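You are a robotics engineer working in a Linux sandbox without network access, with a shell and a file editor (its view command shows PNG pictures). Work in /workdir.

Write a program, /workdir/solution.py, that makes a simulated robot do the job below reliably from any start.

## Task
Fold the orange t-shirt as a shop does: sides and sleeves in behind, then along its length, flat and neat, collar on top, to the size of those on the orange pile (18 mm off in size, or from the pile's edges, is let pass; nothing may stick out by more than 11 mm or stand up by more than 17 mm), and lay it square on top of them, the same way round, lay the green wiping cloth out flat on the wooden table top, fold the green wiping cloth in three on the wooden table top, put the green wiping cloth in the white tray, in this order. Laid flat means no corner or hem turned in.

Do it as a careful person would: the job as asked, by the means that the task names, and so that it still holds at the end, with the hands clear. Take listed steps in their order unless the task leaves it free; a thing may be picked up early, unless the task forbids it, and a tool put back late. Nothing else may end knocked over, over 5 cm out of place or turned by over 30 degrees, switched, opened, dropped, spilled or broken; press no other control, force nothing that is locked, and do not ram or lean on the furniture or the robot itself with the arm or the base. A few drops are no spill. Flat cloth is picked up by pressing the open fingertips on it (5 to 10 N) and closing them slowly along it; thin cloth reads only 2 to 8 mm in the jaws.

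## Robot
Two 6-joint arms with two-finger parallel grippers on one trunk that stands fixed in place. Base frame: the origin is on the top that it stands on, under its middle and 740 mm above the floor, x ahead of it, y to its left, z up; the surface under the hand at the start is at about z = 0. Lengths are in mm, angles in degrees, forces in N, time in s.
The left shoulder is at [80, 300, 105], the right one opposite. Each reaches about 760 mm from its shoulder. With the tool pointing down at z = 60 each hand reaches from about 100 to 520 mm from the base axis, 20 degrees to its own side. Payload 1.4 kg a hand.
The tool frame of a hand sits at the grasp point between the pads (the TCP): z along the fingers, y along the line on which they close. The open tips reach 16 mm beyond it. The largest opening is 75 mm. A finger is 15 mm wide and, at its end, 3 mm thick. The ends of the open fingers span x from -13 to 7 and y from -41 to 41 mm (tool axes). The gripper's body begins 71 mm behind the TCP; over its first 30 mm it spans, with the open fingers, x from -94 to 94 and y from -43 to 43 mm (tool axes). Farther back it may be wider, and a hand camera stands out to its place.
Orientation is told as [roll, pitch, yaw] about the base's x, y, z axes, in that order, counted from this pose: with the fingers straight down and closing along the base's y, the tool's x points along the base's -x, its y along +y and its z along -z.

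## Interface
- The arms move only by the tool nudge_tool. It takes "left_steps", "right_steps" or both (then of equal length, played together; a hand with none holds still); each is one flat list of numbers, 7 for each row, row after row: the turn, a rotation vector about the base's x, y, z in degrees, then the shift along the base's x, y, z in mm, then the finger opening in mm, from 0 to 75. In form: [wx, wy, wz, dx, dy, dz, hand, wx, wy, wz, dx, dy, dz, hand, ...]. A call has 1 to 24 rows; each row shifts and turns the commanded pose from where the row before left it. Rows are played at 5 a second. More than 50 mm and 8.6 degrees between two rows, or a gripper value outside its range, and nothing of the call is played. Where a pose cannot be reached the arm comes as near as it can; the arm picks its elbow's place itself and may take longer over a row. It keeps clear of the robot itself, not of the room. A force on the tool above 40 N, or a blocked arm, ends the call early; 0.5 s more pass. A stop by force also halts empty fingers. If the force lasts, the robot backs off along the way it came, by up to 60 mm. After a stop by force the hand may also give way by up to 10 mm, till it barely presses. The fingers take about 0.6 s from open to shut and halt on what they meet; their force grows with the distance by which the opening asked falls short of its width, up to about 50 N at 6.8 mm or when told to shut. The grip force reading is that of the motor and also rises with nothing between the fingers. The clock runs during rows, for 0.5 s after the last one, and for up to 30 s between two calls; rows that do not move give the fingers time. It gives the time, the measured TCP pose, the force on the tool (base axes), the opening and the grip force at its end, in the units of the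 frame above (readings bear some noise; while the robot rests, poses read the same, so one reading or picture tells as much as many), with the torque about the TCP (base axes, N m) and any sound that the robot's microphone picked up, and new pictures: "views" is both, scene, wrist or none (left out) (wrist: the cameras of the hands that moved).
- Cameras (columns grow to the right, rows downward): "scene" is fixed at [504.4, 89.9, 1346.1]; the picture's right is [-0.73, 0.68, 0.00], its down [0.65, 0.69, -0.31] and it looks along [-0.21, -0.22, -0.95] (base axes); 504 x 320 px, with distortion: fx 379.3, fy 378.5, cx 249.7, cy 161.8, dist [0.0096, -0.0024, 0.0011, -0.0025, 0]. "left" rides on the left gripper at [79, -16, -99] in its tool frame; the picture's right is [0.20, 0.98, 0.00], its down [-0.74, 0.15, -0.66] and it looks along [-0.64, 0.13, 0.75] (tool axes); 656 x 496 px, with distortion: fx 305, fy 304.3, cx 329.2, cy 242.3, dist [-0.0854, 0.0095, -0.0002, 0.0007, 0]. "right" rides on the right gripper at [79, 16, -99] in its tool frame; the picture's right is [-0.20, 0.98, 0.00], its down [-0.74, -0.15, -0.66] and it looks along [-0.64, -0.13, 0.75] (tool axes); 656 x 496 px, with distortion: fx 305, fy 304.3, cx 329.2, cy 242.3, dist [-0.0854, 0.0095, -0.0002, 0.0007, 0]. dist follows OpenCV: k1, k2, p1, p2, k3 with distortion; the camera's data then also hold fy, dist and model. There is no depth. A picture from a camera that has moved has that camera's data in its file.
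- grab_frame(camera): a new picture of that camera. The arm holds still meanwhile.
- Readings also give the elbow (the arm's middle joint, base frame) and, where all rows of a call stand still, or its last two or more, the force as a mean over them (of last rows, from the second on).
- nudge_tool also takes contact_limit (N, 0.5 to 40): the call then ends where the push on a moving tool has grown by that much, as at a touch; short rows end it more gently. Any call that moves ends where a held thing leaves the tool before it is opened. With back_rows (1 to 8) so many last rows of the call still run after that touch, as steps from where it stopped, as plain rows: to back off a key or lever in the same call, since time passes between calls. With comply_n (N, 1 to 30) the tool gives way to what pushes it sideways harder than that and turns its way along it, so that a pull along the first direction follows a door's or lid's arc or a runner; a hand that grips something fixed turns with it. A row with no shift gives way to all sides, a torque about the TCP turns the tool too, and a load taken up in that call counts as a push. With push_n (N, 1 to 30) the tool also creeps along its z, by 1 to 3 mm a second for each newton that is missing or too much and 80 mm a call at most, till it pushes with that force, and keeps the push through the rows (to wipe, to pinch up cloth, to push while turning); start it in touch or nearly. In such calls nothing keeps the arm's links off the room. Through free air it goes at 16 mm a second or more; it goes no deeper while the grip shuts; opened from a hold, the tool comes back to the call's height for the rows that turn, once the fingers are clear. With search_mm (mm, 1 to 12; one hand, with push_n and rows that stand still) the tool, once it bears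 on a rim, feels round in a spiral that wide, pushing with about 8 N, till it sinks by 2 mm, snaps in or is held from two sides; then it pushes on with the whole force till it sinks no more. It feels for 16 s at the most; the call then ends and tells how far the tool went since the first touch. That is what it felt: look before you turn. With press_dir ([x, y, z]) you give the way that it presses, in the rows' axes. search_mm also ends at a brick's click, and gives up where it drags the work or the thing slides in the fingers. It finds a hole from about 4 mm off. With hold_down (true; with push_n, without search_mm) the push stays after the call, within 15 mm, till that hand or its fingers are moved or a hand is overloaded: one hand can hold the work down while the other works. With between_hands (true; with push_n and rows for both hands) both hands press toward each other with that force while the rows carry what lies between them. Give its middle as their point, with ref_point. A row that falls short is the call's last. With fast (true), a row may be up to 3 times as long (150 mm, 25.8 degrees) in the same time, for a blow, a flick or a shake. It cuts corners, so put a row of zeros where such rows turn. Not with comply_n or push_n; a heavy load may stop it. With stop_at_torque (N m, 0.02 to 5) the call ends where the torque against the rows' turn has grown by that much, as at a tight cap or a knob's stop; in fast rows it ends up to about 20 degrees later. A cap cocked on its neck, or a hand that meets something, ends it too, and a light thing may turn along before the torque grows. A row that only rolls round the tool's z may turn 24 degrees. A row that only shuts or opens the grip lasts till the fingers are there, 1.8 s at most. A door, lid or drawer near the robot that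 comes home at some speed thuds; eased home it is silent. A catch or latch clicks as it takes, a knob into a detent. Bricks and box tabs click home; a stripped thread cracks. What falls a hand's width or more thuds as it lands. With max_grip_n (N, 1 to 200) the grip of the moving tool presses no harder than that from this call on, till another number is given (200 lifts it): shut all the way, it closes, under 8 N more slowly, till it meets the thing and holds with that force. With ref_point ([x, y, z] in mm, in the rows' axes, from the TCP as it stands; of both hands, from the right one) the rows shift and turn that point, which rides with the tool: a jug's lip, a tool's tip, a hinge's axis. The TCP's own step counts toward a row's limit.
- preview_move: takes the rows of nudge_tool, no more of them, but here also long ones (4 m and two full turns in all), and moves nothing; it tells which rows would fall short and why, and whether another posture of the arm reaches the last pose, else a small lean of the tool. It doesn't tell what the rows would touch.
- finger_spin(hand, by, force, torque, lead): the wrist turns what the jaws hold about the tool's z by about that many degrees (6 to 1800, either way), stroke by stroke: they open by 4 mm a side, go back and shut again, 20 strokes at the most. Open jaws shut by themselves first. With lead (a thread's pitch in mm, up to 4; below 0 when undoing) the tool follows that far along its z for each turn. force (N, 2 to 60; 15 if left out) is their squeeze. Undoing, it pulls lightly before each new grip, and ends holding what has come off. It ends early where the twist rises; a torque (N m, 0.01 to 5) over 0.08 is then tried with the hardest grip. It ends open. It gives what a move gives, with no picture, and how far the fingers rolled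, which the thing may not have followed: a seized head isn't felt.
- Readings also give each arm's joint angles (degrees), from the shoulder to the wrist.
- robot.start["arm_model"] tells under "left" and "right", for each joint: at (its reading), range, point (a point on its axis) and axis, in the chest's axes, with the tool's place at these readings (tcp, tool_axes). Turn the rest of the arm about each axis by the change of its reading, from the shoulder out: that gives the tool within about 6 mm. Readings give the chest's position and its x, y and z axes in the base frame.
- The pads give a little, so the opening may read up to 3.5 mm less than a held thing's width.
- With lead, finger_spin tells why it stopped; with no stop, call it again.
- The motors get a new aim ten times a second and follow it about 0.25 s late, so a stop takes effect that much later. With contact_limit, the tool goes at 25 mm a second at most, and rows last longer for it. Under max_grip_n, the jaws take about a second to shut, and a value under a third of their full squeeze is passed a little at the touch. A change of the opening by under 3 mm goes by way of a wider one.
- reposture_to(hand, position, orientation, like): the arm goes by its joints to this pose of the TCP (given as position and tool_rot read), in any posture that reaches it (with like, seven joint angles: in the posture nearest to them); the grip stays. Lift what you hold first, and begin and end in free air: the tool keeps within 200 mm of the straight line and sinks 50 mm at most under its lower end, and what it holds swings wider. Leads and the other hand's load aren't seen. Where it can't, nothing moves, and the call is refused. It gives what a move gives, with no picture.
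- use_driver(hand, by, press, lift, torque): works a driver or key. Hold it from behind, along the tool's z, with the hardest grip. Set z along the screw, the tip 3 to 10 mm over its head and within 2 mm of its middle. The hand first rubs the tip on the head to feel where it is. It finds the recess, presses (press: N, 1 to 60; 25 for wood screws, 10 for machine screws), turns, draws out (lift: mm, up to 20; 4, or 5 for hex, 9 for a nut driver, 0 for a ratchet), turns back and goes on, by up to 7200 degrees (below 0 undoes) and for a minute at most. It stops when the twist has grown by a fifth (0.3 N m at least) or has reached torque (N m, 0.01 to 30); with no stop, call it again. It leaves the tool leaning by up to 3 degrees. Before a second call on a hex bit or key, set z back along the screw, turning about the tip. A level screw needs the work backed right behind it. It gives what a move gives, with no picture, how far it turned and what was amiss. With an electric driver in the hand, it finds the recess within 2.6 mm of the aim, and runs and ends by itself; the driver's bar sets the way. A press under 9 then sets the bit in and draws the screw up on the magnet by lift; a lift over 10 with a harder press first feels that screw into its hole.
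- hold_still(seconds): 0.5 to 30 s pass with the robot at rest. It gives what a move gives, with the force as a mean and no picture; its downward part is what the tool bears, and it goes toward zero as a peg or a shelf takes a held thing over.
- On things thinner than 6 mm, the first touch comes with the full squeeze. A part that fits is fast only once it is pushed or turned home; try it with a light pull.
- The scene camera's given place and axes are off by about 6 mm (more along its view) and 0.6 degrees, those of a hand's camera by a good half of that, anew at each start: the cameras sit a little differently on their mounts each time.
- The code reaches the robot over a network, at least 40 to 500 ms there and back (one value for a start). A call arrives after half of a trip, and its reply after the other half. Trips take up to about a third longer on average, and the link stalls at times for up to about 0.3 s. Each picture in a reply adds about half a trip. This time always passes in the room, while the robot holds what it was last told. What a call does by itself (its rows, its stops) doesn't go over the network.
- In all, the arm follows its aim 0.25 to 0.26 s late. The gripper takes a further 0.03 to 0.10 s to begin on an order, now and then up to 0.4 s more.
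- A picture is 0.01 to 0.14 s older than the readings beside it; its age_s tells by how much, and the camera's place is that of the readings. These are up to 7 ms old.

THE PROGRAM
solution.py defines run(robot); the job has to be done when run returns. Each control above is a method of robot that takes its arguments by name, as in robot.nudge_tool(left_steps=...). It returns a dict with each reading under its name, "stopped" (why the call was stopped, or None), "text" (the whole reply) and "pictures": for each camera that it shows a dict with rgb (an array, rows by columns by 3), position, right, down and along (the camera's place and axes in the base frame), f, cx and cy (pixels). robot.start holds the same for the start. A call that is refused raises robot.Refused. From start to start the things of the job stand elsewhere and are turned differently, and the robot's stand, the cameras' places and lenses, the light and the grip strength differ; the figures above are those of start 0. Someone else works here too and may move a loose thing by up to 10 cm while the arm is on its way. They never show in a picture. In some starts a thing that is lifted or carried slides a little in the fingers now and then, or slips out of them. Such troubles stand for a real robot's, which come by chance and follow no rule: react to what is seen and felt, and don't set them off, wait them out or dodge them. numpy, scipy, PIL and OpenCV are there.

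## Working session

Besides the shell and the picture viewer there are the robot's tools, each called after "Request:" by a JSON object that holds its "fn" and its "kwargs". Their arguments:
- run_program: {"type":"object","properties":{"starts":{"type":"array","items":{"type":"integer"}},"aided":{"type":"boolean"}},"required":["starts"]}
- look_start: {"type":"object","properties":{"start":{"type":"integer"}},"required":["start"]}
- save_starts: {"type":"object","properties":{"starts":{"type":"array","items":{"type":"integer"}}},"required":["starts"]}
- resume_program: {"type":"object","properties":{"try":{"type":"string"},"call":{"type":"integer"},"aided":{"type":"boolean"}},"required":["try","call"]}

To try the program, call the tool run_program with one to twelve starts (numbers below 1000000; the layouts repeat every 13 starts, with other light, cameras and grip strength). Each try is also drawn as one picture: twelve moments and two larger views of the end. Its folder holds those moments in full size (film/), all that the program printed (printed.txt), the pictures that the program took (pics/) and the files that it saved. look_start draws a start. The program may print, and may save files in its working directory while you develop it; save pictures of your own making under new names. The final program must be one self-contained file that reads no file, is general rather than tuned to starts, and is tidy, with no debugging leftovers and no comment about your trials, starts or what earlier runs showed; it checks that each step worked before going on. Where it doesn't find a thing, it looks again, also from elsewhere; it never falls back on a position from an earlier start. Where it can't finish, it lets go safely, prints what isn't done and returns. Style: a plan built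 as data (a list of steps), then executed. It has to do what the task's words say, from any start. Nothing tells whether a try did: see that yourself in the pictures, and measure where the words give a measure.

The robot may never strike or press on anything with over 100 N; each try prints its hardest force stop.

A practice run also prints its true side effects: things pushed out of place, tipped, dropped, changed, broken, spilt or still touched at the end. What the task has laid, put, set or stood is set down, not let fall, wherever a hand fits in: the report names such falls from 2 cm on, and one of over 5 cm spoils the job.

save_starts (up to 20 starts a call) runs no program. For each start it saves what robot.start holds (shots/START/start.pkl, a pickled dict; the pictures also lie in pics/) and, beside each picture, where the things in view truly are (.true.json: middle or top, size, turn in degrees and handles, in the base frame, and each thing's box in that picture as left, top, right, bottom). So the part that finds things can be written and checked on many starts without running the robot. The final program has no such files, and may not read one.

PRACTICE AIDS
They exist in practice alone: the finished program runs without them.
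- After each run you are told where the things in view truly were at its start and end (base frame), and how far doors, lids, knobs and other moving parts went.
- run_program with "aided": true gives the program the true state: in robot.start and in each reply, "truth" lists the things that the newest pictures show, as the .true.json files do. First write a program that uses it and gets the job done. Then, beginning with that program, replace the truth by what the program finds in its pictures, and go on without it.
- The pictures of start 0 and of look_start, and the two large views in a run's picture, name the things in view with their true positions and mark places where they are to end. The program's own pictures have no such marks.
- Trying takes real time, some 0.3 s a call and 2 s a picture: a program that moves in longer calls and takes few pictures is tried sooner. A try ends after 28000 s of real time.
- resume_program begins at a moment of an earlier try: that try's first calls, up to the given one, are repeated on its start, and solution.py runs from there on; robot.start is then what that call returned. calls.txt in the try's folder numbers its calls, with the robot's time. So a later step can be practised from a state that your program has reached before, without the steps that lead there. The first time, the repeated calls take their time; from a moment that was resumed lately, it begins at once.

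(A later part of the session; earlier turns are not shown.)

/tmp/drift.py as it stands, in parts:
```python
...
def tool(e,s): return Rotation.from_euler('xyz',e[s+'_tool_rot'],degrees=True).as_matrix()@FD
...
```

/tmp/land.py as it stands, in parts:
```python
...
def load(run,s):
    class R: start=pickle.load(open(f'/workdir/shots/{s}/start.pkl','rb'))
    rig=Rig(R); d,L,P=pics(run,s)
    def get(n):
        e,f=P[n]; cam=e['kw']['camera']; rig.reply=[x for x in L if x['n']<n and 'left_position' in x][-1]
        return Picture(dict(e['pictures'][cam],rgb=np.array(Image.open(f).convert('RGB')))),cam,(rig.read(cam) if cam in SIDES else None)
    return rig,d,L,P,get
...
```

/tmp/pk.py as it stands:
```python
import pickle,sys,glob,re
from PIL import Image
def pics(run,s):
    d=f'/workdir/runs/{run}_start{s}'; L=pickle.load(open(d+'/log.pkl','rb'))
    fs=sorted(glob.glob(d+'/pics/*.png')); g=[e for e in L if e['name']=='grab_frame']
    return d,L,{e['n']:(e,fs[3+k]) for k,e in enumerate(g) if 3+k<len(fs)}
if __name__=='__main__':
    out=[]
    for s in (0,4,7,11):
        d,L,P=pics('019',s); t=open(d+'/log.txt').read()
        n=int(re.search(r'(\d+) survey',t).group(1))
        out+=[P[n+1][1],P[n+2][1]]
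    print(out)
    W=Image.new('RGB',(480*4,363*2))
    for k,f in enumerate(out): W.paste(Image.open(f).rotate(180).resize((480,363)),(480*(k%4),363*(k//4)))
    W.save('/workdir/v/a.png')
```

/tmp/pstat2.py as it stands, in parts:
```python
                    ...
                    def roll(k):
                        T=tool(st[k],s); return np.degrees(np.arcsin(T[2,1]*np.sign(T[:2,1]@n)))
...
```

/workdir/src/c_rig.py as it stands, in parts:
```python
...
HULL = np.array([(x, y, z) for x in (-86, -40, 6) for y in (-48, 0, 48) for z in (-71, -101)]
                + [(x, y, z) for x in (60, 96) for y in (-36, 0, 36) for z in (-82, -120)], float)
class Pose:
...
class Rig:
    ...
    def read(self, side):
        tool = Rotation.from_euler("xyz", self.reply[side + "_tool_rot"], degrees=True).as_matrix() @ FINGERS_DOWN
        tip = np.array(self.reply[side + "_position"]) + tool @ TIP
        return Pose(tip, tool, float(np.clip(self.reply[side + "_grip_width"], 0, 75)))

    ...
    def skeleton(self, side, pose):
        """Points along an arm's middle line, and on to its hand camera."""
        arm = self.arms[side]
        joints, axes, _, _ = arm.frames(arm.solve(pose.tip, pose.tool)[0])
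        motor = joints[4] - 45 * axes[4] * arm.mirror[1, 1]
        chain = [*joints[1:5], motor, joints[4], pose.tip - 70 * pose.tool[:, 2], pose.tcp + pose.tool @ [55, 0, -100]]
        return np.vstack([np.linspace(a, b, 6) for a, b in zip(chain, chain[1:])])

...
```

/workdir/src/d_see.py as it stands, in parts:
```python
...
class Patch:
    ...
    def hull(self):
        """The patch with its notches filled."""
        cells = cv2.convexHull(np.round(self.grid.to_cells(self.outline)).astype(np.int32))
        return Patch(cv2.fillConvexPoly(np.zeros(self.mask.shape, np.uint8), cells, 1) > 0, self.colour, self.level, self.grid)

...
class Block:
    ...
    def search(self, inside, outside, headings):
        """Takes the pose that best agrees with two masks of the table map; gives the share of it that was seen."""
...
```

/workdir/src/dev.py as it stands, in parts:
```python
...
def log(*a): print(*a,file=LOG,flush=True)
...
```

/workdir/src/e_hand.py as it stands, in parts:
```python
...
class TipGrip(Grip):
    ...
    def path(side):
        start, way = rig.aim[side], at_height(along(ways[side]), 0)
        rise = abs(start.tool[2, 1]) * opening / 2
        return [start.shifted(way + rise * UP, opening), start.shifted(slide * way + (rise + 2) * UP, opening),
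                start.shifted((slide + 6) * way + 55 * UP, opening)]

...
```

```bash
cd /workdir; grep -h "CornerGrip" runs/021_start{0,2,4,5,10}/log.txt | cut -c1-150 | awk '$0~/bite (25|29|30|33|34)/'; cat > /tmp/an/wall.py <<'E'
import sys; sys.path.insert(0,'/tmp')
from land import *
for run,s in (('021',10),('021',2),('021',6),('020',10),('020',12),('020',2),('019',8),('019',10)):
    rig,d,L,P,get=load(run,s); best=(0,)
    for e in L:
        if 'left_position' in e:
            rig.reply=e; h=rig.read('left'); k=rig.skeleton('left',h); hull=(h.tcp+HULL@h.tool.T)
            if k[:,1].max()>best[0]: best=(k[:,1].max().round(),int(k[:,1].argmax())//6,hull[:,1].max().round(),e['n'],h.tip,h.tool[:,2]*100,e['stopped'])
    print(run,s,best)
rig,d,L,P,get=load('021',2); e=[x for x in L if x['n']==147][0]
a=Pose(*e['aim']['left']) if 0 else None
e=[x for x in L if x['n']==148][0]; e0=[x for x in L if x['n']==147][0]; rig.reply=e0
p=Pose(*[x for x in L if x['n']==148][0]['aim']['left']); print('end clearance',(p.tcp+HULL@p.tool.T)[:,2].min(),p.tip,p.tool[:,2]*100,len(e['kw']['left_steps'])//7)
rig.reply=e; p=rig.read('left'); H=p.tcp+HULL@p.tool.T; print(H[:,2].min(),HULL[H[:,2].argmin()],rig.skeleton('left',p)[:,2].min(),e['text'][:600])
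E
python /tmp/an/wall.py
```

```text
edge left CornerGrip [341.5 -88.5] [349.7 -88.5] bite 25 head 22 tilt (3, 10) normal 112 fit 0.99 [-18.4  21.   -4.8  -2.7   1.7   3.2] 
edge right CornerGrip [ 384.7 -295.5] [ 384.5 -295.4] bite 25 head -18 tilt (0, 0) normal -108 fit 1.0 [-16.8   0.2  -2.    3.   -1.1   2.4] 
edge left CornerGrip [344.4 -63.8] None bite 25 head 16 tilt (0, 10) normal 106 fit 0.99 [-4.7 26.2 -3.9 -3.1  0.   1.1] 
edge right CornerGrip [ 366.9 -280.7] [ 370.1 -281.9] bite 25 head -24 tilt (0, 0) normal -114 fit 0.92 [-2.1 -1.  -3.1  2.5  0.1  2.6] 
edge right CornerGrip [ 370.1 -281.9] [ 371.1 -282. ] bite 29 head -24 tilt (0, 0) normal -114 fit 0.89 [-5.1 -4.  -3.5  2.6 -0.2  2.1] 
edge left CornerGrip [354.7 -67.2] [366.8 -64.9] bite 25 head 39 tilt (0, 10) normal 129 fit 0.88 [ 7.  32.1 -3.  -4.1 -0.   5.2] 
edge right CornerGrip [ 392.2 -296. ] [ 399.5 -293.8] bite 25 head -21 tilt (0, 0) normal -111 fit 0.98 [ 3.4 23.8 -2.   2.8 -0.6 -0.3] 
edge left CornerGrip [346.9 -76.8] [368.  -74.6] bite 25 head 9 tilt (3, 5) normal 99 fit 1.0 [21.2  9.5 -2.1 -3.3  0.4  2.4] 
edge right CornerGrip [ 383.5 -301.1] [ 396.7 -298.4] bite 25 head -6 tilt (0, 0) normal -96 fit 0.68 [18.9  1.3 -3.2  3.2  0.5 -1.6] 
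edge left CornerGrip [354.4 -73.7] [360.4 -75.1] bite 30 head 30 tilt (0, 5) normal 120 fit 0.91 [29.4  9.1 -3.3 -3.1 -0.7 -1.7] 
edge right CornerGrip [ 392.4 -292. ] [ 395.7 -294.6] bite 30 head -35 tilt (0, 0) normal -125 fit 0.89 [25.4 10.6 -3.3  2.2  0.5 -0.7] 
021 10 (np.float64(417.0), 3, np.float64(430.0), 88, array([454.1, 306.6,  85.6]), array([  9.8, -45.9, -88.3]), 'stopped in row 7 (left hand): the arm was blocked; the commanded pose is now the measured one')
021 2 (np.float64(411.0), 3, np.float64(422.0), 99, array([514. , 312.3,  74.9]), array([ 18.7, -44.5, -87.6]), 'stopped in row 7 (left hand): the arm was blocked; the commanded pose is now the measured one')
021 6 (np.float64(403.0), 3, np.float64(440.0), 266, array([303.8, 391.9, 106. ]), array([   0.9,   -0. , -100. ]), None)
020 10 (np.float64(403.0), 3, np.float64(436.0), 85, array([648.8, 341.7, 107.5]), array([ 58.8, -24.5, -77. ]), None)
020 12 (np.float64(415.0), 3, np.float64(425.0), 77, array([592.8, 300.7, 110.6]), array([ 60.8, -51.5, -60.5]), 'stopped in row 18 (left hand): the arm was blocked; the commanded pose is now the measured one')
020 2 (np.float64(348.0), 3, np.float64(382.0), 99, array([716.4, 267.9, 128.9]), array([ 76. , -33.8, -55.5]), None)
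019 8 (np.float64(381.0), 6, np.float64(438.0), 91, array([596.5, 317.3, 115.8]), array([ 38.7, -20.2, -90. ]), None)
019 10 (np.float64(381.0), 0, np.float64(259.0), 225, array([129.8, 111.7, 200.1]), array([ 12.6, -35.8, -92.5]), None)
end clearance 18.82968762379061 [ 519.1 -117.    24.2] [ 72.7   5.3 -68.5] 14
40.99630870065184 [-86. -48. -71.] 94.96078405942092 clock: 202.2
left_position: [477.6, -123.4, 59.9]
left_tool_rot: [41.0, 26.7, -113.7]
left_force: [-1.4, 3.2, -1.0]
left_wrist_torque: [-0.04, -0.05, -0.03]
left_grip_width: 2.4
left_gripper_force: 15.3
left_joint angles: [59.2, 64.9, 0.0, 38.5, 50.0, 131.1, -74.8]
left_elbow: [192.9, 78.1, 217.3]
right_position: [546.9, -484.8, 50.8]
right_tool_rot: [40.3, -18.2, -54.3]
right_force: [2.8, -1.3, -0.2]
right_wrist_torque: [-0.05, 0.01, -0.03]
right_grip_width: 2.5
right_gripper_force: 7.1
right_joint angles: [-31.9, 39.4, 0.0, 78.5, 29.3, 59.6, 24.9]
right_elbow: [221.7, -399.7, 308.9]
left joi
```

```bash
cd /workdir; for d in runs/020_start* runs/021_start*; do grep -h "^packet" $d/log.txt | sed -n '1p;$p' | awk -v d=$d '{printf "%s L%s W%s f%s | ", (NR==1?d:""), $(NF-2),$(NF-1),$NF} END{if(NR)print ""}'; done; python - <<'E'
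import pickle,glob,numpy as np,re
for d in sorted(glob.glob('/workdir/runs/02[01]_start*')):
    t=open(d+'/log.txt').read(); m=re.search(r'STEP lay the shirt on the pile call (\d+)',t)
    if not m: continue
    L=pickle.load(open(d+'/log.pkl','rb')); n=int(m[1])
    T=[x for e in L[:n] for x in e.get('truth',[]) if x['name']=='orange t-shirt'][-1]; C=np.array(T['corners'])[:,:2]
    print(d[-11:],np.linalg.norm(C-np.roll(C,1,0),axis=1).round(),T['lies_open'],(np.array(T['centre'][:2])-C.mean(0)).round(),T['neck'],T['own_corners'][:2])
E
cat /tmp/tv.py; python /tmp/tv.py 021 0 2 4 5 10
```

```text
runs/020_start0 L494 W203 f0.99 |  L243 W215 f0.97 | 
runs/020_start1 L489 W204 f0.99 |  L247 W215 f0.97 | 
runs/020_start10 L493 W208 f0.99 |  L250 W220 f0.95 | 
runs/020_start12 L489 W203 f0.99 |  L249 W214 f0.96 | 
runs/020_start2 L490 W197 f0.99 |  L244 W214 f0.96 | 
runs/020_start4 L486 W213 f0.99 |  L243 W226 f0.96 | 
runs/020_start5 L487 W211 f0.99 |  L242 W222 f0.97 | 
runs/020_start7 L494 W202 f0.99 |  L250 W212 f0.98 | 
runs/021_start0 L492 W198 f0.99 |  L249 W209 f0.97 | 
runs/021_start10 L492 W205 f0.99 |  L238 W218 f0.97 | 
runs/021_start2 L491 W199 f0.99 |  L256 W211 f0.94 | 
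runs/021_start4 L487 W203 f0.99 |  L241 W220 f0.96 | 
runs/021_start5 L488 W207 f0.99 |  L248 W219 f0.95 | 
/020_start0 [228. 201. 238. 195.] 0.28 [8. 2.] [370.0, -204.0, 6.0] [[380.0, -281.0, 6.0], [345.0, -108.0, 7.0]]
/020_start1 [229. 206. 240. 198.] 0.28 [12. -2.] [345.0, -187.0, 6.0] [[340.0, -244.0, 7.0], [320.0, -83.0, 6.0]]
020_start10 [234. 209. 239. 195.] 0.29 [ 7. -3.] [313.0, -189.0, 6.0] [[310.0, -274.0, 8.0], [293.0, -86.0, 6.0]]
020_start12 [217. 217. 216. 185.] 0.28 [-4. -0.] [324.0, -175.0, 7.0] [[348.0, -254.0, 7.0], [341.0, -73.0, 5.0]]
/020_start2 [225. 201. 241. 189.] 0.28 [ 7. -6.] [369.0, -219.0, 7.0] [[368.0, -273.0, 6.0], [351.0, -96.0, 7.0]]
/020_start4 [226. 213. 239. 201.] 0.3 [ 8. -4.] [333.0, -192.0, 6.0] [[321.0, -254.0, 7.0], [332.0, -79.0, 8.0]]
/020_start5 [223. 210. 234. 199.] 0.28 [ 5. -3.] [321.0, -192.0, 7.0] [[329.0, -268.0, 7.0], [313.0, -92.0, 7.0]]
/020_start7 [238. 202. 241. 188.] 0.28 [11.  4.] [345.0, -192.0, 6.0] [[350.0, -287.0, 6.0], [313.0, -113.0, 7.0]]
/021_start0 [237. 199. 241. 187.] 0.28 [12.  2.] [370.0, -199.0, 6.0] [[368.0, -286.0, 7.0], [338.0, -108.0, 7.0]]
021_start10 [227. 203. 231. 198.] 0.28 [9. 1.] [326.0, -198.0, 6.0] [[335.0, -286.0, 10.0], [311.0, -104.0, 6.0]]
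/021_start2 [238. 202. 243. 184.] 0.29 [12. -4.] [360.0, -184.0, 6.0] [[337.0, -255.0, 6.0], [338.0, -74.0, 11.0]]
/021_start4 [226. 200. 231. 197.] 0.28 [ 4. -1.] [333.0, -206.0, 8.0] [[348.0, -278.0, 6.0], [329.0, -110.0, 7.0]]
/021_start5 [224. 202. 231. 198.] 0.28 [ 2. -2.] [318.0, -187.0, 8.0] [[337.0, -264.0, 6.0], [318.0, -93.0, 8.0]]
import sys,glob,re
from PIL import Image,ImageDraw
import numpy as np
# strips, halved, turned, stacked crops
run=sys.argv[1]; S=sys.argv[2:]; W=Image.new('RGB',(235*len(S),370+3*235))
for k,s in enumerate(S):
    d=f'/workdir/runs/{run}_start{s}'; t=open(d+'/log.txt').read(); tops={int(f.split('top_')[1][:3]):f for f in glob.glob(d+'/top_*.png')}
    tr={int(a):eval(b)['centre'] for a,b in re.findall(r'TRUTH (\d+) [\d.]+ (\{.*neck.*\})',t)}
    def at(step):
        m=re.search('STEP '+step+r'.*? call (\d+)',t); return max(n for n in tops if n<=int(m[1])) if m else None
    y=0
    ns=[at('fold the shirt along'),at('turn the shirt'),at('lay the shirt'),max(tr) if tr else None]
    for n,h in zip(ns,(370,235,235,235)):
        if n in tr:
            c=tr[n]; cx,cy=(450-c[1])/1.5,(760-c[0])/1.5
            im=Image.open(tops[n]).crop((int(cx-117),int(cy-h/2),int(cx+118),int(cy+h/2))); ImageDraw.Draw(im).text((2,2),f'{s} {n}',fill=(0,0,255)); W.paste(im,(235*k,y))
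        y+=h
W.save('/workdir/v/a.png')
```

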